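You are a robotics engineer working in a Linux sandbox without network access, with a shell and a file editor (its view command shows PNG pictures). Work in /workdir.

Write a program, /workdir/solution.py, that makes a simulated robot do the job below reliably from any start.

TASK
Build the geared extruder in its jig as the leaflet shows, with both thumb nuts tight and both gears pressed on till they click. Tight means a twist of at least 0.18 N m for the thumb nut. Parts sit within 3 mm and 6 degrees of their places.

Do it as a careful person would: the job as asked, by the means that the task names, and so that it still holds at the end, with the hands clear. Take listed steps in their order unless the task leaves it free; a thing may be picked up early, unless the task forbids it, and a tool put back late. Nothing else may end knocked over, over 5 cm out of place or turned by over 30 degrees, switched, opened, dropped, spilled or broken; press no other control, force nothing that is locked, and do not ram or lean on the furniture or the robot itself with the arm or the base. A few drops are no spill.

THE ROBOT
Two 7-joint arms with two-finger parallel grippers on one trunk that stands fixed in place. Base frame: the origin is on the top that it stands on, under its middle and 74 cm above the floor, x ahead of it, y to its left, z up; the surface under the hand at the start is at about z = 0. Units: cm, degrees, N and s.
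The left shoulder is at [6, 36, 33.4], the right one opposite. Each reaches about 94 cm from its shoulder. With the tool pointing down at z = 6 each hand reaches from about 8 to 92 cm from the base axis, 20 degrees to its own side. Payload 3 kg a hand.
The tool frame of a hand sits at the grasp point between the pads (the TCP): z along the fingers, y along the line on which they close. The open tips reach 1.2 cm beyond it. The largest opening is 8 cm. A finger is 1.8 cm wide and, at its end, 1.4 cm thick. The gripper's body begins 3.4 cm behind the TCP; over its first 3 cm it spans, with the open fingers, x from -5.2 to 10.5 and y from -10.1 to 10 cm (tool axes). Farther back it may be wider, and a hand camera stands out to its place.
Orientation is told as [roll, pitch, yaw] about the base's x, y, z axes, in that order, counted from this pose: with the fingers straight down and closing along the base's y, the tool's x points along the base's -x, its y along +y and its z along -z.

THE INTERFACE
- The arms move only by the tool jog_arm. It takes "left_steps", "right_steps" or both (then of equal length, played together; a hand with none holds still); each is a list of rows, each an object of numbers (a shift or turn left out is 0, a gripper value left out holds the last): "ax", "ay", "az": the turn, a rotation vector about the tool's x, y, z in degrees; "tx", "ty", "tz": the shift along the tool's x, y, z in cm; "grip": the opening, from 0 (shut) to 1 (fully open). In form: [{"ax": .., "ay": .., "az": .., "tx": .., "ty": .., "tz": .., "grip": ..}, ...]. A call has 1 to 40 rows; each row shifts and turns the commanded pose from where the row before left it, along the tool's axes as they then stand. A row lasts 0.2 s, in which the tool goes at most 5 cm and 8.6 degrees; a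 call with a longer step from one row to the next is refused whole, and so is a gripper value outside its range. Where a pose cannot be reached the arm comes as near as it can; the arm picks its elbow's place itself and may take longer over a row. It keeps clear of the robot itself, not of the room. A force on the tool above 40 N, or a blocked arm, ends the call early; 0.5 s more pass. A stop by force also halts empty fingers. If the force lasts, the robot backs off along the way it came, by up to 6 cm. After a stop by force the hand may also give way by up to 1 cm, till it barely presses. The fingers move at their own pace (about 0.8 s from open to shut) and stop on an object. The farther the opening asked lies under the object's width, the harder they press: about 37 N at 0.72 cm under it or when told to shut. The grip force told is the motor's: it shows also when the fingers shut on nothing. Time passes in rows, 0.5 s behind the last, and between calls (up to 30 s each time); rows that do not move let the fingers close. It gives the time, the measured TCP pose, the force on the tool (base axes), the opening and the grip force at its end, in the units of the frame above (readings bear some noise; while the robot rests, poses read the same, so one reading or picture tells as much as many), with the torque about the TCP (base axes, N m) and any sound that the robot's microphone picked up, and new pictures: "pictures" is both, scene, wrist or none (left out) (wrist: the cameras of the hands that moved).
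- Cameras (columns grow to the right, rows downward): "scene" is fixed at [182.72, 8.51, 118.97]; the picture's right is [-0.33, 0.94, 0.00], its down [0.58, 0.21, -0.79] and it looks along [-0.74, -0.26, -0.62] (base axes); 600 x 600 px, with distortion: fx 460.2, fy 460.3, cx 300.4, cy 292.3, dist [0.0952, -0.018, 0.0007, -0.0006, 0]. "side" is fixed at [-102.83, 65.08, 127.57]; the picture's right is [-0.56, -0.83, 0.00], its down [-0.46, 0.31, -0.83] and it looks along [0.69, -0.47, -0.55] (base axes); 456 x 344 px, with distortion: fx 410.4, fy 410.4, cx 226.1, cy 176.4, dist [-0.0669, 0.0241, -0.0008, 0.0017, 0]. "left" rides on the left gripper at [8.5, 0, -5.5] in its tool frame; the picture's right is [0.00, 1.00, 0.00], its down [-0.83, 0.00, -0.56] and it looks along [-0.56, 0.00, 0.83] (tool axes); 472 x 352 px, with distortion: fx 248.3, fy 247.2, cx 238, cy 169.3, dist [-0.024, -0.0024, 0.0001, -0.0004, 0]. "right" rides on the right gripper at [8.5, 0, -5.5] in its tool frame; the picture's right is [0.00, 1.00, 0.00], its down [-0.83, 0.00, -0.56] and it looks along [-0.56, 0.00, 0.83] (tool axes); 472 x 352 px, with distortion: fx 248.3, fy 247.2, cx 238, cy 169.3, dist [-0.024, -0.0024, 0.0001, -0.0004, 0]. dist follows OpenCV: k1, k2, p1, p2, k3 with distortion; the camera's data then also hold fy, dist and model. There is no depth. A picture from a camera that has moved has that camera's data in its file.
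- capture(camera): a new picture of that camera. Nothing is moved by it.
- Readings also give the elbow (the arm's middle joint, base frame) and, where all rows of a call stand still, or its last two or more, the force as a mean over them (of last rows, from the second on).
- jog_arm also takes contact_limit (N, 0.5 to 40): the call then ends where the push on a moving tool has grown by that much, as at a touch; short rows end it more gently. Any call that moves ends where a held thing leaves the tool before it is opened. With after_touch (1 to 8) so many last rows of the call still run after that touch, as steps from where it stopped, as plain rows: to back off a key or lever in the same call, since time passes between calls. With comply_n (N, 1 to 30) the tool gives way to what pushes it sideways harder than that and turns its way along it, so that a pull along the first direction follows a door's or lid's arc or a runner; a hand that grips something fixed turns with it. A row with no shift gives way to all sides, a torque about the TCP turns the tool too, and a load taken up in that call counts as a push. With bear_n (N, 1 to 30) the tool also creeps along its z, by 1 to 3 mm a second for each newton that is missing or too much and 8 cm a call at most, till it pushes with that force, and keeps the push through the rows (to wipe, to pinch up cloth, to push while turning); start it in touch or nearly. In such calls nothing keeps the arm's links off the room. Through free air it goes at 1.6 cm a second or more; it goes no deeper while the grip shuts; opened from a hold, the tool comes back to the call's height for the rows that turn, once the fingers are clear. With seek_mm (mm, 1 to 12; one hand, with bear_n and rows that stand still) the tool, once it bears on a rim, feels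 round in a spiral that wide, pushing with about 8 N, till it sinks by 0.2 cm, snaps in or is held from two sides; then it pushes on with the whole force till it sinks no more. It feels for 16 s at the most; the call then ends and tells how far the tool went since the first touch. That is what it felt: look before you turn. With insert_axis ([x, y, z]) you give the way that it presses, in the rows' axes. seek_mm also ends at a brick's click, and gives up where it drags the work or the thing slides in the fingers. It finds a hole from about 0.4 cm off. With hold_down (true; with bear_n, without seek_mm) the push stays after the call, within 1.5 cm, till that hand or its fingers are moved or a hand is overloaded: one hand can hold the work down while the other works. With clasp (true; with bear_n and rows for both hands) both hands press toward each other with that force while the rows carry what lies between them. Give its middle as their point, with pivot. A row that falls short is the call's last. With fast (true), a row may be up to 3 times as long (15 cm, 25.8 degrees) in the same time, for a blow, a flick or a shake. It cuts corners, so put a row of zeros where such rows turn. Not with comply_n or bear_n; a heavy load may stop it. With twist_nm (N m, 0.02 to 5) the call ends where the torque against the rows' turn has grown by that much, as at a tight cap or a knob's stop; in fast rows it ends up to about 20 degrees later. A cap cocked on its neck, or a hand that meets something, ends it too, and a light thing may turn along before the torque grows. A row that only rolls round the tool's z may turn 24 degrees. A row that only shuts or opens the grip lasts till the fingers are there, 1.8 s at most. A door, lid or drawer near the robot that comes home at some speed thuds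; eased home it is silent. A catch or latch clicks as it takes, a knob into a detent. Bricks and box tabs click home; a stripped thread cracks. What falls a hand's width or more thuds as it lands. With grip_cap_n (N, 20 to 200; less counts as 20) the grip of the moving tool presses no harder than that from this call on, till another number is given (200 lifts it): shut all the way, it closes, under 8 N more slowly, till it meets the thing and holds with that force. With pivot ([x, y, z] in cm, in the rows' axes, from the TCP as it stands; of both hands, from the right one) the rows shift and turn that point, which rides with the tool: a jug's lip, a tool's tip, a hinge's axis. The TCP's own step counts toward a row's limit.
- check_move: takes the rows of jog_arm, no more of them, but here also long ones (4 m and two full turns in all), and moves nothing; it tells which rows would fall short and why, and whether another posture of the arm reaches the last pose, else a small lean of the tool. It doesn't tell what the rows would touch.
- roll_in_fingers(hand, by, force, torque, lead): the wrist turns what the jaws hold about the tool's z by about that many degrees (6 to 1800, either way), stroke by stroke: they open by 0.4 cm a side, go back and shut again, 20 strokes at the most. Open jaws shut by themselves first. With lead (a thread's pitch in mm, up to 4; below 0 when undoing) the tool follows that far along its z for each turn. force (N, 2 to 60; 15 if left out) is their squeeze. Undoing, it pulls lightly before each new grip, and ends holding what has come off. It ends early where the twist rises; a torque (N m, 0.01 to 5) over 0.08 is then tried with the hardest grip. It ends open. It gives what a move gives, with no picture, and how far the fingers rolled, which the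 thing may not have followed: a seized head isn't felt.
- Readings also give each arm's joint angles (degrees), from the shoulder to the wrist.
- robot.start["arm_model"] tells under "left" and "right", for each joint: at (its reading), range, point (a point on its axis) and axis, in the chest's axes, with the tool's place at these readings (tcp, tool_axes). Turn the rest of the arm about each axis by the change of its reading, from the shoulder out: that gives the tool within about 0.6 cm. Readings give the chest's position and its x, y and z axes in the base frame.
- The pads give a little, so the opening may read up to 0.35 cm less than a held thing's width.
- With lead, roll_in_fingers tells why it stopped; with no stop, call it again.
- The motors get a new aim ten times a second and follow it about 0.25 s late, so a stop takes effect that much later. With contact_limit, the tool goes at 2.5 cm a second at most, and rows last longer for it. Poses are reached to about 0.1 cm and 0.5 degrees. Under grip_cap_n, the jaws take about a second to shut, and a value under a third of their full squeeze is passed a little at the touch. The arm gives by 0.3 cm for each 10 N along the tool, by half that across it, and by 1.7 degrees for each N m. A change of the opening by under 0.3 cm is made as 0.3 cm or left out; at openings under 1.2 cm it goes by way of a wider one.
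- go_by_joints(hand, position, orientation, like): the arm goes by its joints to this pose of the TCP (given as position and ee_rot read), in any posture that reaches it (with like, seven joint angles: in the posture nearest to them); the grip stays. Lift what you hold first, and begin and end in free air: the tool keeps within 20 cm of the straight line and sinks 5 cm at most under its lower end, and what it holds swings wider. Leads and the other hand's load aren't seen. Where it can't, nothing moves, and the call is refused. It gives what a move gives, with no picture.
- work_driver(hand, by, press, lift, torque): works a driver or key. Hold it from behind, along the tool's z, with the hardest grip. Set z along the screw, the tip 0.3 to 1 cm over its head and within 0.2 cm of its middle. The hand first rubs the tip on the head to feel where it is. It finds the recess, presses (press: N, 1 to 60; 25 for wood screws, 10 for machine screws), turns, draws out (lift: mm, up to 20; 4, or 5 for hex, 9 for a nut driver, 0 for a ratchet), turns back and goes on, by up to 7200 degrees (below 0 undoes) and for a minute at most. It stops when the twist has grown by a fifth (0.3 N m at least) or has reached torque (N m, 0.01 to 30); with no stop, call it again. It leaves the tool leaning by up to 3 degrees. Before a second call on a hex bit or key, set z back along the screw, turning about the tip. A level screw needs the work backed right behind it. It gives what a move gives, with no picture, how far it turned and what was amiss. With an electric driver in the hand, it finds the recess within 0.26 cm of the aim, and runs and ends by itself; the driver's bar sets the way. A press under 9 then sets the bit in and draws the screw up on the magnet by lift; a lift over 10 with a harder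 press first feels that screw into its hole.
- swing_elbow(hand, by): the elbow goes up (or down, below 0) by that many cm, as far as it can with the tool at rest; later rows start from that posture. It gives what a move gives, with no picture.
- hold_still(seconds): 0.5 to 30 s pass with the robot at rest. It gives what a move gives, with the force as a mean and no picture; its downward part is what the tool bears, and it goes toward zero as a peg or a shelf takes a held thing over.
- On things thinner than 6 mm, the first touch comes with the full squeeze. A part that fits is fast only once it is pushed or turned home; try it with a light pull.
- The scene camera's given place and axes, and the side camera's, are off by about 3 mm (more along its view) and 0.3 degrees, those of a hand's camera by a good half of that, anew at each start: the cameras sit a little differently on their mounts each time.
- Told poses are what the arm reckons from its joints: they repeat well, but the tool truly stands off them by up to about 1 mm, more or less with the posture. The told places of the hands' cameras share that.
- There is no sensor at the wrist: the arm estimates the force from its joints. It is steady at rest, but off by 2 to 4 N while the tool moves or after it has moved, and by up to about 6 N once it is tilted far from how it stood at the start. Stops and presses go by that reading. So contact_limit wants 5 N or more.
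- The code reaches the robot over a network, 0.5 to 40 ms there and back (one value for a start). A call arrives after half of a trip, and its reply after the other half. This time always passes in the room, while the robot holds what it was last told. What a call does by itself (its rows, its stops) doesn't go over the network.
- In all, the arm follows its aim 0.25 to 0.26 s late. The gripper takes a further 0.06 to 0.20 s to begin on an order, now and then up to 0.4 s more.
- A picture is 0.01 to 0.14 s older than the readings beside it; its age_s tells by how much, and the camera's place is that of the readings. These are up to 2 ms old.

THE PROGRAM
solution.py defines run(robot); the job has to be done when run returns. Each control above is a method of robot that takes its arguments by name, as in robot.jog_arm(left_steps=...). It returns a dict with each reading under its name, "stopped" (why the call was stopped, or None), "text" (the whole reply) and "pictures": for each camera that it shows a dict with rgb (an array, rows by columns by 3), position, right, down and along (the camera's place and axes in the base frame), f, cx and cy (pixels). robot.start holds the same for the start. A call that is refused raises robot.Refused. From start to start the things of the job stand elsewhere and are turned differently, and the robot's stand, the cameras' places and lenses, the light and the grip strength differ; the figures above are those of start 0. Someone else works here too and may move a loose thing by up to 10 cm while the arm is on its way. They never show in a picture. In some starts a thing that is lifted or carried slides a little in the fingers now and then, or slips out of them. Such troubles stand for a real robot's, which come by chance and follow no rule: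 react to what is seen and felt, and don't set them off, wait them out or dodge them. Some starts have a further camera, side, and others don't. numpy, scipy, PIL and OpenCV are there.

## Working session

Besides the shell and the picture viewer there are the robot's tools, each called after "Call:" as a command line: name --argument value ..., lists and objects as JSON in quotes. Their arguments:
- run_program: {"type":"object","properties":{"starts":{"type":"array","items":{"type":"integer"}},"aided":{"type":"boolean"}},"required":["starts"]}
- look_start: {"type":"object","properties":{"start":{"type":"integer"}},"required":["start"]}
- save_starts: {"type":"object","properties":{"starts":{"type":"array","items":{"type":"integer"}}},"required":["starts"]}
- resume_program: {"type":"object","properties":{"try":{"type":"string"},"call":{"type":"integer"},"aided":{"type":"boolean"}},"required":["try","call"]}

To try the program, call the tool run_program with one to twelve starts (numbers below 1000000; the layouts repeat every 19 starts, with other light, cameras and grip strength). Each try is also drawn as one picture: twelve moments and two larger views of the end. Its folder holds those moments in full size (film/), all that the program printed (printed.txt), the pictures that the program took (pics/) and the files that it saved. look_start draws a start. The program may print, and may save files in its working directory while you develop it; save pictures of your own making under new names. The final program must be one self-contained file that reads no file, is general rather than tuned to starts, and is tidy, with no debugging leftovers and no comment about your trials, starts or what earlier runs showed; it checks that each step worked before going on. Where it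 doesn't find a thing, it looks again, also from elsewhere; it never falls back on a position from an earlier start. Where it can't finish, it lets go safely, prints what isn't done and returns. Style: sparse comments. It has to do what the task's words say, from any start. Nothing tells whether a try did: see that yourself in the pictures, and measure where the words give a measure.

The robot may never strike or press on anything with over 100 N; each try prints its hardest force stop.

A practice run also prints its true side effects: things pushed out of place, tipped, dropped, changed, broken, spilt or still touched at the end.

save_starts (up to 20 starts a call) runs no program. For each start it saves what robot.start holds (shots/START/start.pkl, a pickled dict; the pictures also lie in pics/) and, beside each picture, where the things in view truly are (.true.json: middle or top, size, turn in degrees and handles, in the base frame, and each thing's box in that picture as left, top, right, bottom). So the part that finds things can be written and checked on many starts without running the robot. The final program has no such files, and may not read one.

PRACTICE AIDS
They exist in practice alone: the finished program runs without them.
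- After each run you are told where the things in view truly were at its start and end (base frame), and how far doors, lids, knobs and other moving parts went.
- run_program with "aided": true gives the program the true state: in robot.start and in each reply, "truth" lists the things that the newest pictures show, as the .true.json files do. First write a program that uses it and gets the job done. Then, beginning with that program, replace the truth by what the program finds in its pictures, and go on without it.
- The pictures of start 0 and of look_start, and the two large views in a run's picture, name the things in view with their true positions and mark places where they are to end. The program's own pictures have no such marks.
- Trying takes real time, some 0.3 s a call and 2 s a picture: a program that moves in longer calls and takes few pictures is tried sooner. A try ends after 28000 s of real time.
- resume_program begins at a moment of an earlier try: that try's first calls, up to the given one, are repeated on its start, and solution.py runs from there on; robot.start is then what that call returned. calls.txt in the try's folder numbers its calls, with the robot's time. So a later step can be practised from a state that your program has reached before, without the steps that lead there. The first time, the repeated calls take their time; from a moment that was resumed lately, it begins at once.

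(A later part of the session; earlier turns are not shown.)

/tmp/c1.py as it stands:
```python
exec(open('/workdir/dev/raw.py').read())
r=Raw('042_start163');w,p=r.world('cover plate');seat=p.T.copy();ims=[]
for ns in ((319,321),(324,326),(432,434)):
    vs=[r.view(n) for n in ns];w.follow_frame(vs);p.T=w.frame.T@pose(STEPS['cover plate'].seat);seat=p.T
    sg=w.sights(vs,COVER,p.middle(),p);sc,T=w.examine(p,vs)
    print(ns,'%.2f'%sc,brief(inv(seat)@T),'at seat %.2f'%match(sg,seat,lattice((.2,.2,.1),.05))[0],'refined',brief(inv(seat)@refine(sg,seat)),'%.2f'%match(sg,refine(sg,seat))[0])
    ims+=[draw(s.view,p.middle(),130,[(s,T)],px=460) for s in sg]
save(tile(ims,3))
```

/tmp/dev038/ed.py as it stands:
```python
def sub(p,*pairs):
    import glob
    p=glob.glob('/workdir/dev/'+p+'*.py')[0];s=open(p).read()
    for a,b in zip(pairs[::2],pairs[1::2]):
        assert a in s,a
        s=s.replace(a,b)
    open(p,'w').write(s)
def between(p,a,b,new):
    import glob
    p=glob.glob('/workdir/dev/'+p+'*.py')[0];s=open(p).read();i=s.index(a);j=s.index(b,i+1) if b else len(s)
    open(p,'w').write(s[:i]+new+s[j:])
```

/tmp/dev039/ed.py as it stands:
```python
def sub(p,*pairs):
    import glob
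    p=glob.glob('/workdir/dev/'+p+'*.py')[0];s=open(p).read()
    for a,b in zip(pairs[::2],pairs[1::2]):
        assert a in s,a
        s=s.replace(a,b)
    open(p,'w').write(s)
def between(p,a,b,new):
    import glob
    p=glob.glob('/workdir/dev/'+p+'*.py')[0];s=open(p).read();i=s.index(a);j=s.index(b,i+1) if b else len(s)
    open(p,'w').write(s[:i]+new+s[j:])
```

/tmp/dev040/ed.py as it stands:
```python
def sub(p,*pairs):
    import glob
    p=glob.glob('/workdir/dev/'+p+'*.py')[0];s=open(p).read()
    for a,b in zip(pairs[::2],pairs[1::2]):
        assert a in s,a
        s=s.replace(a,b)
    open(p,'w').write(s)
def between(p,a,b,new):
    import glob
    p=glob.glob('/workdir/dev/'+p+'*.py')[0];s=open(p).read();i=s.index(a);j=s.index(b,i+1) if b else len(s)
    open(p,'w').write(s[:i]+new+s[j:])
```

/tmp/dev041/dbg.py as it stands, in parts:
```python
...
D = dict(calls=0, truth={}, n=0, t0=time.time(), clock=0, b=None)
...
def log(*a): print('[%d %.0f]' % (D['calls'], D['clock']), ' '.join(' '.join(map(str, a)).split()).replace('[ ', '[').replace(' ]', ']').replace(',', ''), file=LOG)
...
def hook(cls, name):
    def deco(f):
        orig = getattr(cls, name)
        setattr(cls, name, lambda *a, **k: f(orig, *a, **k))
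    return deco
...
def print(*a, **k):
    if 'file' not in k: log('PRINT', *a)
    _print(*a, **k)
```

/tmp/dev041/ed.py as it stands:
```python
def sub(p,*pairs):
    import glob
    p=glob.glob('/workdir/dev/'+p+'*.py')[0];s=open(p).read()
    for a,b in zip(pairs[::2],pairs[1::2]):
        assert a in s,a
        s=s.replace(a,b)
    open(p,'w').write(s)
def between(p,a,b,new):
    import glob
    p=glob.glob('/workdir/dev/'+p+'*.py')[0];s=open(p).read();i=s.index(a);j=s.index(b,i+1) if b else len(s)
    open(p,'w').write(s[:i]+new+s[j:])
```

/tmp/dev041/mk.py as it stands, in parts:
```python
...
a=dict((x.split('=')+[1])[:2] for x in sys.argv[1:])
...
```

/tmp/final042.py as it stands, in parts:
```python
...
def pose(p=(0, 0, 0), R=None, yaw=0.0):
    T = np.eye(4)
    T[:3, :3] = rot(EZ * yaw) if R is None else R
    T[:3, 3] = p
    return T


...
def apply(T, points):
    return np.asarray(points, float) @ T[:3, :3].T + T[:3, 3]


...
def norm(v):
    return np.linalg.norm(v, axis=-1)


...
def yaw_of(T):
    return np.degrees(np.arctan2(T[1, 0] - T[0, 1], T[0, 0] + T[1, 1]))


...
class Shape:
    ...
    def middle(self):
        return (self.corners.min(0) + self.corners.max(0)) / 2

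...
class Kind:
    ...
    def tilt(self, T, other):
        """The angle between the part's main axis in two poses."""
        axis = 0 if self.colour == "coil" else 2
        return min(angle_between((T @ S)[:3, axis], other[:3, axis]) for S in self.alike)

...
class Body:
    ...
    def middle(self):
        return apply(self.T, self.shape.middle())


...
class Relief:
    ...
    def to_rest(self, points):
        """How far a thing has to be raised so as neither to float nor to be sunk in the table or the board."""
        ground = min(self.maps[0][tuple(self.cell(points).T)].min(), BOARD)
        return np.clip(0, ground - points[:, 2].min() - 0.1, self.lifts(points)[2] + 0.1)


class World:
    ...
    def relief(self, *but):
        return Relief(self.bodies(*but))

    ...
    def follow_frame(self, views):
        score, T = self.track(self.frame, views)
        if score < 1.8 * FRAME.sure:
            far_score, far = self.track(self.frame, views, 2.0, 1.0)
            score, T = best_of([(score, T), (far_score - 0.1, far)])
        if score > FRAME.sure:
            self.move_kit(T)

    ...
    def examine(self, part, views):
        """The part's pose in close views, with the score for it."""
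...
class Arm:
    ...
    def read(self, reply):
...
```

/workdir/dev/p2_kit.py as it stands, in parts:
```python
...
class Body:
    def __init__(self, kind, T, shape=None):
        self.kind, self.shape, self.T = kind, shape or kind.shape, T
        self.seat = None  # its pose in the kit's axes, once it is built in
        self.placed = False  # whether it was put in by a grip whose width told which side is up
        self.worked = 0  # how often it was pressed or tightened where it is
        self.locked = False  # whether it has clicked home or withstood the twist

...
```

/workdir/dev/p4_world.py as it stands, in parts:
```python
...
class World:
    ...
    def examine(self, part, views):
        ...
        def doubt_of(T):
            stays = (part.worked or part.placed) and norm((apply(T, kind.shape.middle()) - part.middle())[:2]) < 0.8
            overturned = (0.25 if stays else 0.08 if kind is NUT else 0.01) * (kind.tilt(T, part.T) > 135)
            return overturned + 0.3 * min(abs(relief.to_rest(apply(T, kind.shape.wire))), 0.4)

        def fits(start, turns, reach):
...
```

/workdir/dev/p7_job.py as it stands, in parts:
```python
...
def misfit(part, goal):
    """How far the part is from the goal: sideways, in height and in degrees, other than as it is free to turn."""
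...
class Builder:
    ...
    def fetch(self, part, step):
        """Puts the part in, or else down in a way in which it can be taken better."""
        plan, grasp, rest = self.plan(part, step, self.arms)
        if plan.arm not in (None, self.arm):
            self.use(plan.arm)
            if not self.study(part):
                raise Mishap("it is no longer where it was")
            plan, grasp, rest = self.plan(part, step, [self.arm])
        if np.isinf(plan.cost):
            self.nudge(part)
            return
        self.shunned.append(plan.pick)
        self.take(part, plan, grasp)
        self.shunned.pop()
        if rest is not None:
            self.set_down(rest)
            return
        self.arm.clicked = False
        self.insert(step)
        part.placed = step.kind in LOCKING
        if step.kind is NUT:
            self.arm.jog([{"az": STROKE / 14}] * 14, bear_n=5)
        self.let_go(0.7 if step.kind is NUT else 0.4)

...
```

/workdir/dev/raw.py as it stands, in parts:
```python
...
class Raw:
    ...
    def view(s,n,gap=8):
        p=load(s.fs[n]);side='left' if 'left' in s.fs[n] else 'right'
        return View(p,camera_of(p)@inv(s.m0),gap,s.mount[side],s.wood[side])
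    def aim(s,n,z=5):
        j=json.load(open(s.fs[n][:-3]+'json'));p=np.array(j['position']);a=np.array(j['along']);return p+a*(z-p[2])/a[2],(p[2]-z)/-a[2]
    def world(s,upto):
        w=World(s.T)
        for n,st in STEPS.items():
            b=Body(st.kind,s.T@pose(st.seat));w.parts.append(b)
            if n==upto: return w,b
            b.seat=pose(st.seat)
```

```bash
cd /workdir && python3 - <<'E'
exec(open('dev/ed.py').read())
sub('p4','''            overturned = (0.25 if stays else 0.08 if kind is NUT else 0.01) * (kind.tilt(T, part.T) > 135)
            return overturned + 0.3 * min(abs(relief.to_rest(apply(T, kind.shape.wire))), 0.4)
''','''            tilt = kind.tilt(T, part.T)
            overturned = (0.25 if stays else 0.08 if kind is NUT else 0.01) * (tilt > 135)
            leaning = 0.08 * (part.placed and tilt > 15)
            return overturned + leaning + 0.3 * min(abs(relief.to_rest(apply(T, kind.shape.wire))), 0.4)
''')
sub('p7','''        part.placed = step.kind in LOCKING
''','''        part.placed = step.kind in (*LOCKING, COVER)
''')
sub('p2','''# whether it was put in by a grip whose width told which side is up''','''# whether it was felt to go onto a stud or a shaft, and so stands upright''')
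E
cat > /tmp/c2.py <<'E'
exec(open('/workdir/dev/raw.py').read())
import os
for run in sys.argv[1:]:
    r=Raw(run);w,p=r.world('cover plate');seat=w.frame.T@pose(STEPS['cover plate'].seat);mid=apply(seat,COVER.shape.middle())
    ns=[n for n in r.ns[20:] if norm(r.aim(n,mid[2])[0]-mid)<.75 and 18<r.aim(n,mid[2])[1]<26]
    pairs=[(a,b) for a,b in zip(ns,ns[1:]) if b-a<4][-1:]
    for pr in pairs:
        vs=[r.view(n) for n in pr];w.follow_frame(vs);seat=w.frame.T@pose(STEPS['cover plate'].seat);out=[]
        for pl in (False,True):
            p.T=seat;p.placed=pl;sc,T=w.examine(p,vs);p.T=T;m=misfit(p,seat);out.append('%.2f %s'%(sc,np.array(m)))
            if m[2]<4: break
        print(run,pr,*out,flush=True)
E
sed -i 's/p.T=w.frame.T@pose(STEPS\[.cover plate.\].seat);seat=p.T/&;p.placed=True/' /tmp/c1.py; python3 /tmp/c1.py
ls -d runs/039_start* runs/040_start* runs/042_start* | sed 's/runs.//' | xargs -n 18 -P 2 python3 /tmp/c2.py
```

```text
(319, 321) 0.41 [-0.02 -0.18 -0.01] yaw -0.5 tilt 0.0 at seat 0.46 refined [-0.04 -0.04  0.1 ] yaw 0.5 tilt 5.2 0.44
(324, 326) 0.43 [ 0.12 -0.03  0.25] yaw -0.1 tilt 0.0 at seat 0.41 refined [-0.    0.02  0.03] yaw -0.0 tilt 1.2 0.37
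(432, 434) 0.39 [-0.   -0.09  0.08] yaw -0.0 tilt 0.0 at seat 0.39 refined [ 0.   -0.08  0.07] yaw 0.1 tilt 0.2 0.40
039_start112 (331, 333) 0.47 [0.08 0.04 0.15]
040_start130 (327, 329) 0.47 [0.07 0.07 0.08]
040_start131 (320, 322) 0.48 [0.02 0.12 0.18]
039_start113 (360, 362) 0.43 [0.07 0.07 0.63]
040_start132 (325, 327) 0.46 [0.13 0.21 0.4 ]
039_start114 (341, 344) 0.53 [0.04 0.05 0.39]
040_start137 (383, 385) 0.47 [0.04 0.06 0.16]
039_start115 (333, 335) 0.41 [0.07 0.04 0.  ]
040_start138 (351, 353) 0.49 [0.05 0.03 0.05]
040_start150 (365, 367) 0.46 [0.03 0.02 0.3 ]
039_start116 (331, 333) 0.44 [0.06 0.08 0.07]
042_start162 (344, 346) 0.51 [0.03 0.06 0.06]
039_start117 (298, 300) 0.52 [0.04 0.05 0.45]
039_start118 (336, 338) 0.45 [0.06 0.09 0.44]
042_start163 (432, 434) 0.39 [0.09 0.08 0.03]
039_start119 (451, 454) 0.48 [0.14 0.2  0.75]
042_start164 (323, 325) 0.39 [0.05 0.05 0.02]
039_start120 (338, 340) 0.44 [0.05 0.07 0.02]
042_start165 (320, 323) 0.50 [0.14 0.19 0.54]
039_start121 (360, 362) 0.49 [0.07 0.08 0.08]
042_start166 (442, 444) 0.49 [0.02 0.09 0.2 ]
039_start122 (348, 350) 0.50 [0.08 0.06 0.19]
042_start167 (310, 312) 0.45 [0.12 0.07 0.03]
039_start123 (335, 337) 0.52 [0.06 0.06 0.31]
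042_start168 (310, 312) 0.45 [0.05 0.04 0.05]
040_start124 (343, 346) 0.51 [0.02 0.06 0.26]
042_start169 (353, 355) 0.53 [0.09 0.   0.31]
042_start170 (326, 328) 0.49 [0.07 0.06 0.01]
040_start125 (294, 296) 0.46 [  0.45  -0.81 179.78] 0.44 [0.05 0.05 0.15]
042_start171 (328, 330) 0.44 [0.08 0.04 0.31]
040_start126 (311, 313) 0.51 [0.06 0.07 0.15]
042_start172 (340, 342) 0.46 [0.09 0.05 0.13]
040_start127 (319, 321) 0.47 [ 0.19 -0.05  0.53]
042_start173 (502, 504) 0.46 [0.05 0.07 0.  ]
040_start128 (326, 328) 0.54 [ 0.1  -0.02  0.23]
040_start129 (344, 347) 0.48 [ 0.15 -0.01  0.44]
```

```bash
cd /workdir; cat dev/hooks.py; sed -n 1,60p dev/dbg.py
```

```text
@hook(Builder, '__init__')
def _(orig, b, robot): orig(b, robot); D['b'] = b
@hook(Arm, 'look')
def _(orig, a):
    v = orig(a); v.meta = (D.setdefault('pics', 0), a.T, a.gap, a.side, np.median(a.woods, 0)); D['pics'] += 1; return v
def event(name, part, views):
    b = D['b']; EVENTS.append((name, b.world.parts.index(part) if part in b.world.parts else getattr(part, 'name', None), [v.meta for v in views], dump(b), D['truth']))
@hook(Builder, 'advance')
def _(orig, b, part, step):
    if b.entered(part, step): log('MISFIT', np.array(misfit(part, b.seat_of(step))), 'kit', brief(inv(b.world.frame.T) @ part.T))
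    return orig(b, part, step)
@hook(Builder, 'locate')
def _(orig, b, *a):
    keep(b); pickle.dump(EVENTS, open('events.pkl', 'wb'))
    if time.time() - D['t0'] > LIMIT: log('TIME LIMIT'); raise SystemExit
    return orig(b, *a)
for _n in ('press', 'tighten', 'square_idler', 'centre_spring', 'right_guide', 'recover', 'search', 'caught', 'set_down', 'nudge'):
    @hook(Builder, _n)
    def _(orig, b, *a, n=_n): log('>>', n); return orig(b, *a)
@hook(World, 'examine')
def _(orig, w, part, views):
    event('examine', part, views)
    sc, T = orig(w, part, views); log('examine', part.kind.name, '%.2f' % sc, brief(T), terr(part.kind, T)); snap('ex', views, [(part, T)]); return sc, T
@hook(World, 'spot')
def _(orig, w, kind, *a, **k):
    event('spot', kind, a[0]); sc, T = orig(w, kind, *a, **k); log('spot', kind.name, '%.2f' % sc, brief(T) if T is not None else None); return sc, T
@hook(World, 'track')
def _(orig, w, body, views, *a, **k):
    event('track', body, views); sc, T = orig(w, body, views, *a, **k); log('track', body.kind.name, '%.2f' % sc, 'moved', T[:3, 3] - body.T[:3, 3], '%.1f' % yaw_of(T @ inv(body.T)))
    load = D['b'].arm.load
    snap('tr', views, ([(load, load.T)] if load else []) + [(body, T)]); return sc, T
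@hook(Arm, 'feel')
def _(orig, a, T, *r):
    o = orig(a, T, *r); D.setdefault('errs', []).append(np.rint(np.r_[(a.T[:3, 3] - T[:3, 3]) * 100, norm(rotvec(a.T @ inv(T))) * 10]).astype(int).tolist()); return o
@hook(Arm, 'settle')
def _(orig, a, *r):
    D['errs'] = []; o = orig(a, *r); log('settle', *D['errs']); return o
@hook(Builder, 'calibrate')
def _(orig, b, *r):
    orig(b, *r); log('calibrated', b.arm.side, brief(b.world.frame.T), 'mount', b.arm.mount[:3, 3])
@hook(Builder, 'plan')
def _(orig, b, *a):
    p, g, rest = orig(b, *a)
    if p.arm is None: log('plan NONE'); return p, g, rest
    log('plan %.2f' % p.cost, p.arm.side, 'gap %.1f yaw %.0f lean %.0f' % (p.gap, yaw_of(p.pick[:3, :3] @ DOWN), lean_of(p.pick)), 'direct' if rest is None else 'tips %s via ' % apply(g, EZ * 1.2) + brief(rest)); return p, g, rest
@hook(Builder, 'check_load')
def _(orig, b, view):
    a = b.arm; event('load', a.load, [view]); h = a.held; r = orig(b, view); p = a.load; m = p.shape.middle()
    log('load gap %.2f' % a.gap, 'score %.2f' % match(b.world.sights([view], p.kind, p.middle(), p), p.T)[0], 'change', apply(a.held, m) - apply(h, m), rotvec(a.held @ inv(h)), terr(p.kind, p.T)); snap('ld', [view], [(p, p.T)]); return r
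@hook(Builder, 'insert')
def _(orig, b, step, *a):
    keep(b); r = orig(b, step, *a); log('inserted', r, 'at', brief(inv(b.seat_of(step)) @ b.arm.T @ b.arm.held)); return r
@hook(Builder, 'build')
def _(orig, b, step):
    D['order'] = D.get('order', -1) + 1
    if D['order'] < D.get('skip', 0): return
    if D['order'] >= STOP: raise SystemExit
    log('=== STEP', D['order'], step.name, 'real %.0f' % (time.time() - D['t0'])); return orig(b, step)
@hook(Builder, 'find_kit')
def _(orig, b):
    if STATE: restore(b, pickle.loads(zlib.decompress(base64.b64decode(STATE))))
    else: orig(b)
    if 'experiment' in globals(): experiment(b); raise SystemExit
for _n in ('build', 'find_kit'):
    @hook(Builder, _n)
    def _(orig, b, *a):
        try: return orig(b, *a)
        except Mishap: raise
        except Exception: traceback.print_exc(file=LOG); raise
_run = run
def run(robot):
    try: _run(Spy(robot))
    except SystemExit: pass
    except Exception as e: traceback.print_exc(file=LOG); print(repr(e))
    pickle.dump(EVENTS, open('events.pkl', 'wb')); print('built', len(D['b'].built))
    if D['b'].world: keep(D['b'])
    log('END real %.0f cpu %.0f' % (time.time() - D['t0'], time.process_time()), 'built', len(D['b'].built))


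# ================================================================ development hooks
import pickle, time, base64, zlib, traceback
from PIL import Image
np.set_printoptions(precision=2, suppress=True, linewidth=200)
D = dict(calls=0, truth={}, n=0, t0=time.time(), clock=0, b=None)
NM = {'motor': 'extruder motor', 'bearing': 'sealed bearing', 'spring': 'idler spring'}
KINDS = {k.name: k for k in WANTED}
LOG = open('log.txt', 'w', buffering=1); EVENTS = []
def log(*a): print('[%d %.0f]' % (D['calls'], D['clock']), ' '.join(' '.join(map(str, a)).split()).replace('[ ', '[').replace(' ]', ']').replace(',', ''), file=LOG)
class Spy:
    def __init__(s, r):
        s.r = r; s.start = dict(r.start); s.Refused = r.Refused
        if STATE: s.start['pictures'] = {k: dict(position=[0, 0, 0], right=EX, down=EY, along=EZ) for k in ('left', 'right')}
    def __getattr__(s, name):
        def call(**k):
            o = getattr(s.r, name)(**k); D['calls'] += 1; D['clock'] = o.get('clock', D['clock']); D['last'] = o
            tr = o.get('truth')
            if tr and o.get('pictures'): D['truth'] = tr['things'] if isinstance(tr, dict) else tr
            known = ('stops so', 'stopped', 'text', 'clock', 'pictures', 'truth', 'chest', 'head')
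            std = ('position', 'ee_rot', 'ft_force', 'wrist_torque', 'finger_gap', 'grasp_force', 'joint angles', 'elbow')
            extra = {a: b for a, b in o.items() if not a.startswith(known) and not a.endswith(std) and 'mean' not in a and 'joints allow' not in a}
            if o['stopped'] or extra or 'seek_mm' in k or k.get('bear_n') in (1, 30) or name != 'jog_arm':
                if name == 'swing_elbow': extra = {}
                h = k.get('hand') or ('left' if 'left_steps' in k else 'right')
                log('   ', name[:4] * (name != 'jog_arm'), {a: b for a, b in k.items() if 'steps' not in a and (a, b) != ('contact_limit', 6)} or '', ('TOUCH' if 'as much as was asked' in o['stopped'] else 'SANK' if 'it sank' in o['stopped'] else 'STOP:' + o['stopped'][:150]) if o['stopped'] else '', {a[-22:]: b for a, b in extra.items()} or '',
                    'p', o.get(h + '_position'), 'F', o.get(h + '_ft_force'), 'Tz', o.get(h + '_wrist_torque', [0] * 3)[2], 'gap', o.get(h + '_finger_gap'), o.get(h + '_joint angles') if 'reach' in str(extra) else '')
            for a in D['b'].arms if D['b'] else ():
                if a.side + '_steps' in k or k.get('hand') == a.side:
                    a.read(o); u = unit(a._wrist(a.T)[0] - a.shoulder); sw = angle_between(np.cross(u, EZ), np.cross(u, a.elbow - a.shoulder))
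                    if sw > 30 or abs(a.joints[4]) > 60: log('ELBOW', a.side, '%.0f' % sw, a.T[:3, 3].round(), 'bend %.0f %.0f' % a.bend(a.T), np.rint(a.joints).astype(int))
            return o
        return call
def snap(tag, views, bodies, centre=None, size=130):
    D['n'] += 1; ims = []
    W = D['b'].world
    for v in views:
        im = cv2.resize(v.image.clip(0, 255).astype(np.uint8), None, fx=2, fy=2, interpolation=cv2.INTER_CUBIC)
        for (b, T), col in zip(bodies, ((0, 255, 255), (255, 0, 255), (0, 255, 0))):
            for p in Sight(v, b.kind, b.middle(), [o for o in W.bodies(b) if o.kind is not COVER], 8).edges(T)[1]:
                x, y = np.rint((p + .5) * 2 - .5).astype(int); im[y:y + 2, x:x + 2] = col
        c = (v.project(apply(bodies[0][1], bodies[0][0].shape.middle())).clip(size, v.size - size) * 2).astype(int)
        ims.append(im[c[1] - 2 * size:c[1] + 2 * size, c[0] - 2 * size:c[0] + 2 * size])
    if ims: Image.fromarray(np.concatenate(ims, 1)).save('d%03d_%s.jpg' % (D['calls'], tag), quality=88)
def brief(T): return '%s yaw %.1f tilt %.1f' % (T[:3, 3], yaw_of(T), angle_between(EZ, T[:3, 2]))
def terr(kind, T):
    c = [t for t in D['truth'] if t['name'] == NM.get(kind.name, kind.name)]
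    if not c: return ''
    m = apply(T, kind.shape.middle()); t = min(c, key=lambda t: norm(m - t['centre']))
    return '| true %s yaw %s tilt %s err %s' % (t['centre'], t.get('yaw'), t.get('tilt'), m - t['centre'])
def hook(cls, name):
    def deco(f):
        orig = getattr(cls, name)
        setattr(cls, name, lambda *a, **k: f(orig, *a, **k))
    return deco
def dump(b):
    w = b.world
    return dict(calls=D['calls'], frame=w.frame.T, board=w.board.T, leaflet=w.leaflet.T, arm=b.arms.index(b.arm),
                parts=[(p.kind.name, p.T, p.seat) for p in w.parts], built={n: w.parts.index(p) for n, p in b.built.items()}, order=D.get('order', 0), worked=[p.worked for p in w.parts], locked=[p.locked for p in w.parts],
```

```bash
cd /workdir && python3 - <<'E'
s=open('dev/hooks.py').read()
s=s.replace("@hook(Builder, 'calibrate')","""@hook(Arm, 'jog')
def _(orig, a, rows, **k):
    o = orig(a, rows, **k)
    if 'twist_nm' in k and (o['stopped'] or k['twist_nm'] > .3):
        yaw = yaw_of(a.T[:3, :3] @ DOWN); orig(a, [{}], pictures='wrist')
        c = [t for t in D['truth'] if t['name'] == 'thumb nut' and norm(np.subtract(t['centre'], a.T[:3, 3])) < 2]
        log('NUT', k['twist_nm'], 'stop' if o['stopped'] else 'FREE', 'hand %.0f' % yaw, *[(t['yaw'], t['centre'][2]) for t in c])
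    return o
@hook(Builder, 'calibrate')""",1)
open('dev/hooks.py','w').write(s)
E
python3 dev/mk.py limit=20000
```

```text
2032 lines
loads; undefined: set()
```

Call:
run_program --starts '[174,175,176,177,178,179,180,181,182,183,184,165]' --aided true

```text
start 174: the program ran to its end; ended at 1708 s after 607 calls; force stops 0; side effects: none; picture: runs/044_start174/film.png
truly, at the start (base frame, cm): extruder motor middle [69.6, -15.2, 4.0], turned -33.0 degrees; sealed bearing middle [75.7, -3.0, 2.0], turned -180.0 degrees; drive shaft middle [64.2, -3.0, 3.4], turned 180.0 degrees; idler arm middle [79.3, 14.2, 1.8], turned 123.0 degrees; sealed bearing middle [70.2, -3.0, 2.0], turned -180.0 degrees; idler spring middle [56.0, 0.5, 1.4], turned 63.0 degrees; filament guide middle [46.0, -14.9, 1.8], turned -123.0 degrees; cover plate middle [47.7, -9.0, 2.1], turned -180.0 degrees; thumb nut middle [14.6, 10.9, 1.6], turned 42.0 degrees; thumb nut middle [24.2, -16.6, 1.6], turned -136.0 degrees; small gear middle [41.1, -3.1, 1.9], turned 45.0 degrees; large gear middle [13.5, -8.4, 1.8], turned 71.0 degrees; extruder leaflet middle [46.1, -30.7, 13.3], turned -178.0 degrees; extruder kit board middle [47.7, -1.5, 1.0], turned -180.0 degrees; extruder frame middle [47.7, 6.0, 3.6], turned -180.0 degrees; blue network lead middle [93.0, 12.8, 0.3]
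truly, at the end (base frame, cm): extruder motor middle [51.1, 6.0, 4.5], turned 90.0 degrees; sealed bearing middle [44.5, 6.0, 4.2], turned 109.0 degrees; drive shaft middle [46.6, 6.0, 5.5], turned -105.0 degrees; idler arm middle [44.2, 6.7, 4.0], turned 179.0 degrees; sealed bearing middle [46.5, 6.0, 3.4], turned -113.0 degrees; idler spring middle [42.2, 8.0, 3.6], turned 0.0 degrees; filament guide middle [46.0, 8.7, 4.0], turned 180.0 degrees; cover plate middle [47.8, 5.9, 5.5], turned 180.0 degrees; thumb nut middle [41.3, 6.0, 6.6], turned 71.0 degrees; thumb nut middle [54.4, 6.0, 6.6], turned -84.0 degrees; small gear middle [51.1, 6.0, 7.0], turned -33.0 degrees; large gear middle [46.6, 6.0, 7.0], turned 47.0 degrees; extruder leaflet middle [46.1, -30.7, 13.3], turned -178.0 degrees
filament guide: it is no longer where it was
The extruder is built.
built 12

start 175: the program ran to its end; ended at 1450 s after 535 calls; force stops 0; side effects: none; picture: runs/044_start175/film.png
truly, at the start (base frame, cm): extruder motor middle [59.5, -10.0, 4.0], turned 158.0 degrees; sealed bearing middle [75.7, -3.0, 2.0], turned 180.0 degrees; drive shaft middle [64.2, -3.0, 3.4], turned 180.0 degrees; idler arm middle [78.0, -15.2, 1.8], turned -130.0 degrees; sealed bearing middle [70.2, -3.0, 2.0], turned 180.0 degrees; idler spring middle [65.9, -11.0, 1.4], turned -15.0 degrees; filament guide middle [85.1, 0.2, 1.0], turned -64.0 degrees; cover plate middle [47.7, -9.0, 2.1], turned -180.0 degrees; thumb nut middle [32.1, 13.3, 1.6], turned 163.0 degrees; thumb nut middle [42.9, -14.6, 1.6], turned -97.0 degrees; small gear middle [19.8, -14.9, 1.9], turned -129.0 degrees; large gear middle [44.3, 14.9, 1.9], turned 16.0 degrees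; extruder leaflet middle [44.4, -30.3, 13.3], turned 180.0 degrees; extruder frame middle [47.7, 6.0, 3.6], turned -180.0 degrees; extruder kit board middle [47.7, -1.5, 1.0], turned -180.0 degrees
truly, at the end (base frame, cm): extruder motor middle [51.0, 5.9, 4.5], turned -90.0 degrees; sealed bearing middle [44.5, 5.9, 4.2], turned 104.0 degrees; drive shaft middle [46.5, 5.9, 5.5], turned -103.0 degrees; idler arm middle [44.2, 6.7, 4.0], turned 177.0 degrees; sealed bearing middle [46.4, 5.9, 3.4], turned -118.0 degrees; idler spring middle [42.2, 7.9, 3.6], turned 0.0 degrees; filament guide middle [46.0, 8.7, 4.0], turned 180.0 degrees; cover plate middle [47.8, 5.9, 5.5], turned 180.0 degrees; thumb nut middle [41.2, 6.0, 6.6], turned -161.0 degrees; thumb nut middle [54.3, 6.0, 6.6], turned 137.0 degrees; small gear middle [51.0, 5.9, 7.0], turned 0.0 degrees; large gear middle [46.5, 5.9, 7.0], turned 91.0 degrees; extruder leaflet middle [44.4, -30.3, 13.3], turned 180.0 degrees
The extruder is built.
built 12

start 176: the program ran to its end; ended at 1543 s after 543 calls; force stops 0; side effects: none; picture: runs/044_start176/film.png
truly, at the start (base frame, cm): extruder motor middle [52.4, 15.0, 4.0], turned -69.0 degrees; sealed bearing middle [75.7, -3.0, 2.0], turned 180.0 degrees; drive shaft middle [64.2, -3.0, 3.4], turned 180.0 degrees; idler arm middle [84.8, 7.5, 1.2], turned -19.0 degrees; sealed bearing middle [70.2, -3.0, 2.0], turned 180.0 degrees; idler spring middle [66.1, 10.1, 1.7], turned -74.0 degrees; filament guide middle [65.5, -10.5, 1.8], turned -146.0 degrees; cover plate middle [47.7, -9.0, 2.1], turned -180.0 degrees; thumb nut middle [27.9, -1.3, 1.6], turned 172.0 degrees; thumb nut middle [37.9,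 13.4, 1.6], turned -28.0 degrees; small gear middle [30.8, -8.0, 1.9], turned -78.0 degrees; large gear middle [18.2, 13.0, 1.9], turned -87.0 degrees; extruder leaflet middle [47.4, -29.9, 13.3], turned -179.0 degrees; extruder frame middle [47.7, 6.0, 3.6], turned -180.0 degrees; extruder kit board middle [47.7, -1.5, 1.0], turned -180.0 degrees
truly, at the end (base frame, cm): extruder motor middle [51.0, 6.1, 4.5], turned 0.0 degrees; sealed bearing middle [44.4, 6.0, 4.2], turned 105.0 degrees; drive shaft middle [46.5, 5.9, 5.5], turned -94.0 degrees; idler arm middle [44.0, 6.7, 4.0], turned -180.0 degrees; sealed bearing middle [46.4, 5.9, 3.4], turned -126.0 degrees; idler spring middle [42.1, 8.1, 3.6], turned 180.0 degrees; filament guide middle [45.9, 8.7, 4.0], turned 180.0 degrees; cover plate middle [47.7, 6.0, 5.5], turned -180.0 degrees; thumb nut middle [54.4, 6.0, 6.6], turned -106.0 degrees; thumb nut middle [41.3, 6.0, 6.6], turned 117.0 degrees; small gear middle [51.0, 6.1, 7.0], turned -162.0 degrees; large gear middle [46.5, 5.9, 7.0], turned 156.0 degrees; extruder leaflet middle [47.4, -29.9, 13.3], turned -179.0 degrees
The extruder is built.
built 12

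start 177: the program ran to its end; ended at 1609 s after 588 calls; force stops 0; side effects: none; picture: runs/044_start177/film.png
truly, at the start (base frame, cm): extruder motor middle [65.6, 12.3, 4.0], turned -95.0 degrees; sealed bearing middle [75.7, -3.0, 2.0], turned 180.0 degrees; drive shaft middle [64.2, -3.0, 3.4], turned 180.0 degrees; idler arm middle [58.0, 15.0, 1.8], turned 9.0 degrees; sealed bearing middle [70.2, -3.0, 2.0], turned 180.0 degrees; idler spring middle [61.8, 0.1, 1.4], turned -6.0 degrees; filament guide middle [60.5, -13.2, 1.8], turned -123.0 degrees; cover plate middle [47.7, -9.0, 2.1], turned -180.0 degrees; thumb nut middle [42.0, -2.8, 1.6], turned -112.0 degrees; thumb nut middle [36.1, -14.4, 1.6], turned 47.0 degrees; small gear middle [52.8, 13.9, 1.9], turned -46.0 degrees; large gear middle [19.1, -8.3, 1.9], turned 145.0 degrees; extruder leaflet middle [50.0, -31.6, 13.3], turned -180.0 degrees; extruder frame middle [47.7, 6.0, 3.6], turned -180.0 degrees; extruder kit board middle [47.7, -1.5, 1.0], turned -180.0 degrees
truly, at the end (base frame, cm): extruder motor middle [50.9, 5.9, 4.5], turned 0.0 degrees; sealed bearing middle [44.4, 6.0, 4.2], turned 105.0 degrees; drive shaft middle [46.4, 6.0, 5.5], turned -105.0 degrees; idler arm middle [44.1, 6.7, 4.0], turned 178.0 degrees; sealed bearing middle [46.4, 6.0, 3.4], turned -115.0 degrees; idler spring middle [42.2, 8.1, 3.6], turned 0.0 degrees; filament guide middle [45.9, 8.8, 4.0], turned 180.0 degrees; cover plate middle [47.7, 6.0, 5.5], turned 180.0 degrees; thumb nut middle [41.2, 6.0, 6.6], turned -56.0 degrees; thumb nut middle [54.3, 5.9, 6.6], turned -77.0 degrees; small gear middle [50.9, 5.9, 7.0], turned 25.0 degrees; large gear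 middle [46.4, 6.0, 7.0], turned -98.0 degrees; extruder leaflet middle [50.0, -31.6, 13.3], turned -180.0 degrees
idler arm: it slipped out of the fingers
The extruder is built.
built 12

start 178: the program ran to its end; ended at 1460 s after 560 calls; force stops 0; side effects: none; picture: runs/044_start178/film.png
truly, at the start (base frame, cm): extruder motor middle [84.6, -7.0, 3.6], turned 152.0 degrees; sealed bearing middle [75.7, -3.0, 2.0], turned 180.0 degrees; drive shaft middle [64.2, -3.0, 3.4], turned 180.0 degrees; idler arm middle [63.2, -9.7, 1.8], turned -167.0 degrees; sealed bearing middle [70.2, -3.0, 2.0], turned 180.0 degrees; filament guide middle [55.4, 13.5, 1.8], turned 105.0 degrees; cover plate middle [47.7, -9.0, 2.1], turned 180.0 degrees; thumb nut middle [58.3, -6.4, 1.6], turned 103.0 degrees; thumb nut middle [35.8, 1.2, 1.6], turned -91.0 degrees; small gear middle [35.8, -17.0, 1.9], turned -175.0 degrees; large gear middle [17.8, 12.5, 1.9], turned 15.0 degrees; extruder leaflet middle [45.7, -31.0, 13.3], turned -180.0 degrees; extruder frame middle [47.7, 6.0, 3.6], turned 180.0 degrees; extruder kit board middle [47.7, -1.5, 1.0], turned 180.0 degrees
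truly, at the end (base frame, cm): extruder motor middle [50.9, 6.0, 4.5], turned 0.0 degrees; sealed bearing middle [44.3, 6.0, 4.2], turned 120.0 degrees; drive shaft middle [46.5, 6.0, 5.5], turned 104.0 degrees; idler arm middle [43.9, 6.7, 4.0], turned -179.0 degrees; idler spring middle [42.1, 7.9, 3.6], turned 0.0 degrees; filament guide middle [45.9, 8.7, 4.0], turned 180.0 degrees; cover plate middle [47.7, 5.9, 5.5], turned 180.0 degrees; thumb nut middle [54.3, 5.9, 6.6], turned 166.0 degrees; thumb nut middle [41.2, 6.0, 6.6], turned -22.0 degrees; small gear middle [50.9, 6.0, 7.0], turned -66.0 degrees; large gear middle [46.5, 6.0, 7.0], turned 101.0 degrees; extruder leaflet middle [45.7, -31.0, 13.3], turned -180.0 degrees
The extruder is built.
built 12

start 179: the program ran to its end; ended at 1526 s after 558 calls; force stops 0; side effects: none; picture: runs/044_start179/film.png
truly, at the start (base frame, cm): extruder motor middle [78.6, 11.4, 4.0], turned 132.0 degrees; sealed bearing middle [75.7, -3.0, 2.0], turned -180.0 degrees; drive shaft middle [64.2, -3.0, 3.4], turned -180.0 degrees; idler arm middle [85.2, -4.9, 1.0], turned 3.0 degrees; sealed bearing middle [70.2, -3.0, 2.0], turned -180.0 degrees; idler spring middle [45.8, 11.0, 1.4], turned 175.0 degrees; filament guide middle [54.7, -3.8, 1.8], turned -39.0 degrees; cover plate middle [47.7, -9.0, 2.1], turned -180.0 degrees; thumb nut middle [37.2, -13.2, 1.6], turned 0.0 degrees; thumb nut middle [38.4, -2.1, 1.6], turned -145.0 degrees; small gear middle [39.1, 13.8, 1.9], turned 11.0 degrees; large gear middle [17.1, 2.8, 1.9], turned 166.0 degrees; extruder leaflet middle [46.3, -31.0, 13.3], turned 179.0 degrees; extruder frame middle [47.7, 6.0, 3.6], turned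 -180.0 degrees; extruder kit board middle [47.7, -1.5, 1.0], turned -180.0 degrees
truly, at the end (base frame, cm): extruder motor middle [51.0, 6.1, 4.5], turned 180.0 degrees; sealed bearing middle [44.4, 6.2, 4.2], turned 107.0 degrees; drive shaft middle [46.5, 6.1, 5.5], turned -105.0 degrees; idler arm middle [44.1, 6.9, 4.0], turned 179.0 degrees; sealed bearing middle [46.5, 6.1, 3.4], turned -119.0 degrees; idler spring middle [42.2, 8.2, 3.6], turned 180.0 degrees; filament guide middle [46.0, 8.9, 4.0], turned 180.0 degrees; cover plate middle [47.8, 6.1, 5.5], turned 180.0 degrees; thumb nut middle [54.3, 6.1, 6.6], turned -132.0 degrees; thumb nut middle [41.2, 6.1, 6.6], turned -89.0 degrees; small gear middle [51.0, 6.1, 7.0], turned -99.0 degrees; large gear middle [46.5, 6.1, 7.0], turned 48.0 degrees; extruder leaflet middle [46.3, -31.0, 13.3], turned 179.0 degrees
spring: it is no longer where it was
The extruder is built.
built 12

start 180: the program ran to its end; ended at 1474 s after 549 calls; force stops 0; side effects: none; picture: runs/044_start180/film.png
truly, at the start (base frame, cm): extruder motor middle [57.3, -2.7, 4.0], turned 100.0 degrees; sealed bearing middle [75.7, -3.0, 2.0], turned -180.0 degrees; drive shaft middle [64.2, -3.0, 3.4], turned 180.0 degrees; idler arm middle [85.0, -7.1, 1.0], turned -162.0 degrees; sealed bearing middle [70.2, -3.0, 2.0], turned -180.0 degrees; idler spring middle [76.5, 0.5, 1.4], turned 163.0 degrees; filament guide middle [80.3, 8.5, 1.8], turned 59.0 degrees; cover plate middle [47.7, -9.0, 2.1], turned -180.0 degrees; thumb nut middle [35.3, -8.7, 1.6], turned 169.0 degrees; thumb nut middle [37.9, -1.2, 1.6], turned -80.0 degrees; small gear middle [43.7, 13.6, 1.9], turned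 4.0 degrees; large gear middle [16.6, 11.2, 1.9], turned -84.0 degrees; extruder leaflet middle [44.9, -31.1, 13.3], turned -180.0 degrees; extruder kit board middle [47.7, -1.5, 1.0], turned -180.0 degrees; extruder frame middle [47.7, 6.0, 3.6], turned -180.0 degrees
truly, at the end (base frame, cm): extruder motor middle [51.0, 6.1, 4.5], turned -180.0 degrees; sealed bearing middle [44.3, 6.0, 4.2], turned 107.0 degrees; drive shaft middle [46.5, 5.9, 5.5], turned -106.0 degrees; idler arm middle [44.0, 6.7, 4.0], turned -178.0 degrees; sealed bearing middle [46.5, 5.9, 3.4], turned -117.0 degrees; idler spring middle [42.1, 7.9, 3.6], turned -180.0 degrees; filament guide middle [46.0, 8.7, 4.0], turned -180.0 degrees; cover plate middle [47.8, 6.0, 5.5], turned -180.0 degrees; thumb nut middle [54.4, 6.0, 6.6], turned -144.0 degrees; thumb nut middle [41.3, 6.0, 6.6], turned -18.0 degrees; small gear middle [51.0, 6.0, 7.0], turned -67.0 degrees; large gear middle [46.5, 5.9, 7.0], turned 157.0 degrees; extruder leaflet middle [44.9, -31.1, 13.3], turned -180.0 degrees
The extruder is built.
built 12

start 181: the program ran to its end; ended at 1650 s after 615 calls; force stops 0; side effects: none; picture: runs/044_start181/film.png
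truly, at the start (base frame, cm): extruder motor middle [75.9, -14.3, 4.0], turned 154.0 degrees; sealed bearing middle [75.7, -3.0, 2.0], turned -180.0 degrees; drive shaft middle [64.2, -3.0, 3.4], turned -180.0 degrees; idler arm middle [56.4, -1.2, 1.8], turned 104.0 degrees; sealed bearing middle [70.2, -3.0, 2.0], turned -180.0 degrees; idler spring middle [80.1, -4.7, 1.4], turned 162.0 degrees; filament guide middle [59.8, 7.5, 1.8], turned -95.0 degrees; cover plate middle [47.7, -9.0, 2.1], turned -180.0 degrees; thumb nut middle [16.7, -0.7, 1.6], turned -67.0 degrees; thumb nut middle [14.4, -11.6, 1.6], turned -63.0 degrees; small gear middle [15.5, 10.6, 1.9], turned -167.0 degrees; large gear middle [27.7, 9.5, 1.9], turned 71.0 degrees; extruder leaflet middle [50.1, -30.5, 13.3], turned 180.0 degrees; extruder frame middle [47.7, 6.0, 3.6], turned -180.0 degrees; extruder kit board middle [47.7, -1.5, 1.0], turned -180.0 degrees; blue network lead middle [93.0, 12.9, 0.3]
truly, at the end (base frame, cm): extruder motor middle [51.0, 6.1, 4.5], turned 90.0 degrees; sealed bearing middle [44.5, 6.1, 4.2], turned 151.0 degrees; drive shaft middle [46.6, 6.1, 5.5], turned 104.0 degrees; idler arm middle [44.2, 6.8, 4.0], turned 178.0 degrees; sealed bearing middle [46.5, 6.1, 3.4], turned 130.0 degrees; idler spring middle [42.2, 8.0, 3.6], turned 0.0 degrees; filament guide middle [46.1, 8.8, 4.0], turned 180.0 degrees; cover plate middle [47.8, 6.1, 5.5], turned 180.0 degrees; thumb nut middle [41.3, 6.1, 6.6], turned -11.0 degrees; thumb nut middle [54.4, 6.0, 6.6], turned -2.0 degrees; small gear middle [51.0, 6.1, 7.0], turned 66.0 degrees; large gear middle [46.6, 6.1, 7.0], turned -6.0 degrees; extruder leaflet middle [50.1, -30.5, 13.3], turned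 180.0 degrees
first thumb nut: it slipped out of the fingers
large gear: it slipped out of the fingers
The extruder is built.
built 12

start 182: the program ran to its end; ended at 1664 s after 597 calls; force stops 1, the hardest at 40 N; side effects: none; picture: runs/044_start182/film.png
truly, at the start (base frame, cm): extruder motor middle [69.3, 12.9, 4.0], turned 147.0 degrees; sealed bearing middle [75.7, -3.0, 2.0], turned 180.0 degrees; drive shaft middle [64.2, -3.0, 3.4], turned 180.0 degrees; idler arm middle [57.4, 12.8, 1.8], turned -119.0 degrees; sealed bearing middle [70.2, -3.0, 2.0], turned 180.0 degrees; idler spring middle [83.3, -1.3, 0.6], turned 91.0 degrees; filament guide middle [52.2, -2.2, 1.8], turned -104.0 degrees; cover plate middle [47.7, -9.0, 2.1], turned -180.0 degrees; thumb nut middle [27.4, -15.3, 1.6], turned -144.0 degrees; thumb nut middle [28.0, -4.4, 1.6], turned 76.0 degrees; small gear middle [22.7, 1.1, 1.9], turned 70.0 degrees; large gear middle [14.1, 2.9, 1.9], turned -81.0 degrees; extruder leaflet middle [47.3, -30.4, 13.3], turned -178.0 degrees; extruder kit board middle [47.7, -1.5, 1.0], turned -180.0 degrees; extruder frame middle [47.7, 6.0, 3.6], turned -180.0 degrees
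truly, at the end (base frame, cm): extruder motor middle [51.0, 6.1, 4.5], turned 180.0 degrees; sealed bearing middle [44.5, 6.1, 4.2], turned 107.0 degrees; drive shaft middle [46.6, 6.0, 5.5], turned -112.0 degrees; idler arm middle [44.1, 6.8, 4.0], turned -180.0 degrees; sealed bearing middle [46.5, 6.1, 3.4], turned -110.0 degrees; idler spring middle [42.1, 8.1, 3.6], turned -180.0 degrees; filament guide middle [46.0, 8.8, 4.0], turned -180.0 degrees; cover plate middle [47.9, 6.0, 5.5], turned -180.0 degrees; thumb nut middle [54.4, 6.1, 6.6], turned 29.0 degrees; thumb nut middle [41.3, 6.1, 6.6], turned 108.0 degrees; small gear middle [51.1, 6.1, 7.0], turned -35.0 degrees; large gear middle [46.6, 6.0, 7.0], turned 156.0 degrees; extruder leaflet middle [47.3, -30.4, 13.3], turned -178.0 degrees
cover plate: it slipped out of the fingers
second thumb nut: it slipped out of the fingers
The extruder is built.
built 12

start 183: the program ran to its end; ended at 1631 s after 563 calls; force stops 0; side effects: none; picture: runs/044_start183/film.png
truly, at the start (base frame, cm): extruder motor middle [75.5, -10.2, 4.0], turned -19.0 degrees; sealed bearing middle [75.7, -3.0, 2.0], turned 180.0 degrees; drive shaft middle [64.2, -3.0, 3.4], turned 180.0 degrees; idler arm middle [65.2, 9.5, 2.2], turned 29.0 degrees; sealed bearing middle [70.2, -3.0, 2.0], turned 180.0 degrees; idler spring middle [84.2, -3.1, 0.6], turned 21.0 degrees; filament guide middle [76.3, 0.9, 1.8], turned -174.0 degrees; cover plate middle [47.7, -9.0, 2.1], turned -180.0 degrees; thumb nut middle [47.8, -15.4, 1.6], turned -9.0 degrees; thumb nut middle [35.0, 7.7, 1.6], turned -118.0 degrees; small gear middle [27.9, -11.3, 1.9], turned -50.0 degrees; large gear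 middle [17.0, -6.9, 1.9], turned -78.0 degrees; extruder leaflet middle [49.3, -30.8, 13.3], turned -179.0 degrees; extruder frame middle [47.7, 6.0, 3.6], turned -180.0 degrees; extruder kit board middle [47.7, -1.5, 1.0], turned -180.0 degrees
truly, at the end (base frame, cm): extruder motor middle [50.9, 6.0, 4.5], turned -91.0 degrees; sealed bearing middle [44.4, 6.1, 4.2], turned 105.0 degrees; drive shaft middle [46.5, 6.0, 5.5], turned 104.0 degrees; idler arm middle [44.1, 6.8, 4.0], turned 178.0 degrees; sealed bearing middle [46.5, 6.1, 3.4], turned 122.0 degrees; filament guide middle [45.9, 8.8, 4.0], turned 180.0 degrees; cover plate middle [47.7, 6.0, 5.5], turned 180.0 degrees; thumb nut middle [54.3, 6.0, 6.6], turned -137.0 degrees; thumb nut middle [41.2, 6.1, 6.6], turned -121.0 degrees; small gear middle [50.9, 6.0, 7.0], turned 66.0 degrees; large gear middle [46.5, 6.0, 7.0], turned 163.0 degrees; extruder leaflet middle [49.3, -30.8, 13.3], turned -179.0 degrees
The extruder is built.
built 12

start 184: the program ran to its end; ended at 1524 s after 542 calls; force stops 0; side effects: none; picture: runs/044_start184/film.png
truly, at the start (base frame, cm): extruder motor middle [55.3, 13.9, 4.0], turned 0.0 degrees; sealed bearing middle [70.7, -3.0, 2.0], turned 180.0 degrees; drive shaft middle [59.2, -3.0, 3.4], turned 180.0 degrees; idler arm middle [76.1, 13.4, 1.8], turned -131.0 degrees; sealed bearing middle [65.2, -3.0, 2.0], turned 180.0 degrees; idler spring middle [79.8, 5.3, 0.9], turned -177.0 degrees; filament guide middle [66.1, -7.0, 1.8], turned 10.0 degrees; cover plate middle [42.7, -9.0, 2.1], turned -180.0 degrees; thumb nut middle [47.8, -3.0, 1.6], turned 166.0 degrees; thumb nut middle [27.3, 14.8, 1.6],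 turned 162.0 degrees; small gear middle [18.7, -15.8, 1.9], turned -104.0 degrees; large gear middle [10.0, 7.5, 1.9], turned -107.0 degrees; extruder leaflet middle [42.1, -31.1, 13.3], turned -178.0 degrees; extruder frame middle [42.7, 6.0, 3.6], turned -180.0 degrees; extruder kit board middle [42.7, -1.5, 1.0], turned -180.0 degrees; white network lead middle [88.0, 6.0, 0.3]
truly, at the end (base frame, cm): extruder motor middle [46.0, 6.0, 4.5], turned 89.0 degrees; sealed bearing middle [39.4, 5.9, 4.2], turned -104.0 degrees; drive shaft middle [41.5, 5.9, 5.5], turned -107.0 degrees; idler arm middle [39.0, 6.7, 4.0], turned -179.0 degrees; sealed bearing middle [41.5, 5.9, 3.4], turned -113.0 degrees; idler spring middle [37.1, 7.9, 3.6], turned 0.0 degrees; filament guide middle [41.0, 8.7, 4.0], turned 180.0 degrees; cover plate middle [42.7, 5.9, 5.5], turned 180.0 degrees; thumb nut middle [49.4, 5.9, 6.6], turned -143.0 degrees; thumb nut middle [36.3, 6.0, 6.6], turned -177.0 degrees; small gear middle [46.0, 6.0, 7.0], turned -2.0 degrees; large gear middle [41.5, 5.9, 7.0], turned 157.0 degrees; extruder leaflet middle [42.1, -31.1, 13.3], turned -178.0 degrees
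The extruder is built.
built 12

start 165: the program ran to its end; ended at 1625 s after 578 calls; force stops 0; side effects: none; picture: runs/044_start165/film.png
truly, at the start (base frame, cm): extruder motor middle [55.3, 13.9, 4.0], turned 0.0 degrees; sealed bearing middle [70.7, -3.0, 2.0], turned 180.0 degrees; drive shaft middle [59.2, -3.0, 3.4], turned 180.0 degrees; idler arm middle [76.1, 13.4, 1.8], turned -131.0 degrees; sealed bearing middle [65.2, -3.0, 2.0], turned 180.0 degrees; idler spring middle [79.8, 5.3, 0.9], turned -177.0 degrees; filament guide middle [66.1, -7.0, 1.8], turned 10.0 degrees; cover plate middle [42.7, -9.0, 2.1], turned -180.0 degrees; thumb nut middle [47.8, -3.0, 1.6], turned 166.0 degrees; thumb nut middle [27.3, 14.8, 1.6], turned 162.0 degrees; small gear middle [18.7, -15.8, 1.9], turned -104.0 degrees; large gear middle [10.0, 7.5, 1.9], turned -107.0 degrees; extruder leaflet middle [42.1, -31.1, 13.3], turned -178.0 degrees; extruder kit board middle [42.7, -1.5, 1.0], turned -180.0 degrees; extruder frame middle [42.7, 6.0, 3.6], turned -180.0 degrees
truly, at the end (base frame, cm): extruder motor middle [46.0, 5.9, 4.5], turned 90.0 degrees; sealed bearing middle [39.5, 6.0, 4.2], turned -103.0 degrees; drive shaft middle [41.5, 5.9, 5.5], turned -102.0 degrees; idler arm middle [39.2, 6.7, 4.0], turned 178.0 degrees; sealed bearing middle [41.5, 5.9, 3.4], turned -110.0 degrees; idler spring middle [37.2, 7.9, 3.6], turned 0.0 degrees; filament guide middle [41.0, 8.7, 4.0], turned 179.0 degrees; cover plate middle [42.8, 6.0, 5.5], turned 179.0 degrees; thumb nut middle [49.4, 5.9, 6.6], turned -159.0 degrees; thumb nut middle [36.3, 6.0, 6.6], turned -178.0 degrees; small gear middle [46.1, 5.9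, 7.0], turned 0.0 degrees; large gear middle [41.5, 5.9, 7.0], turned 89.0 degrees; extruder leaflet middle [42.1, -31.1, 13.3], turned -178.0 degrees
large gear: the fingers met something beside it
The extruder is built.
built 12
```

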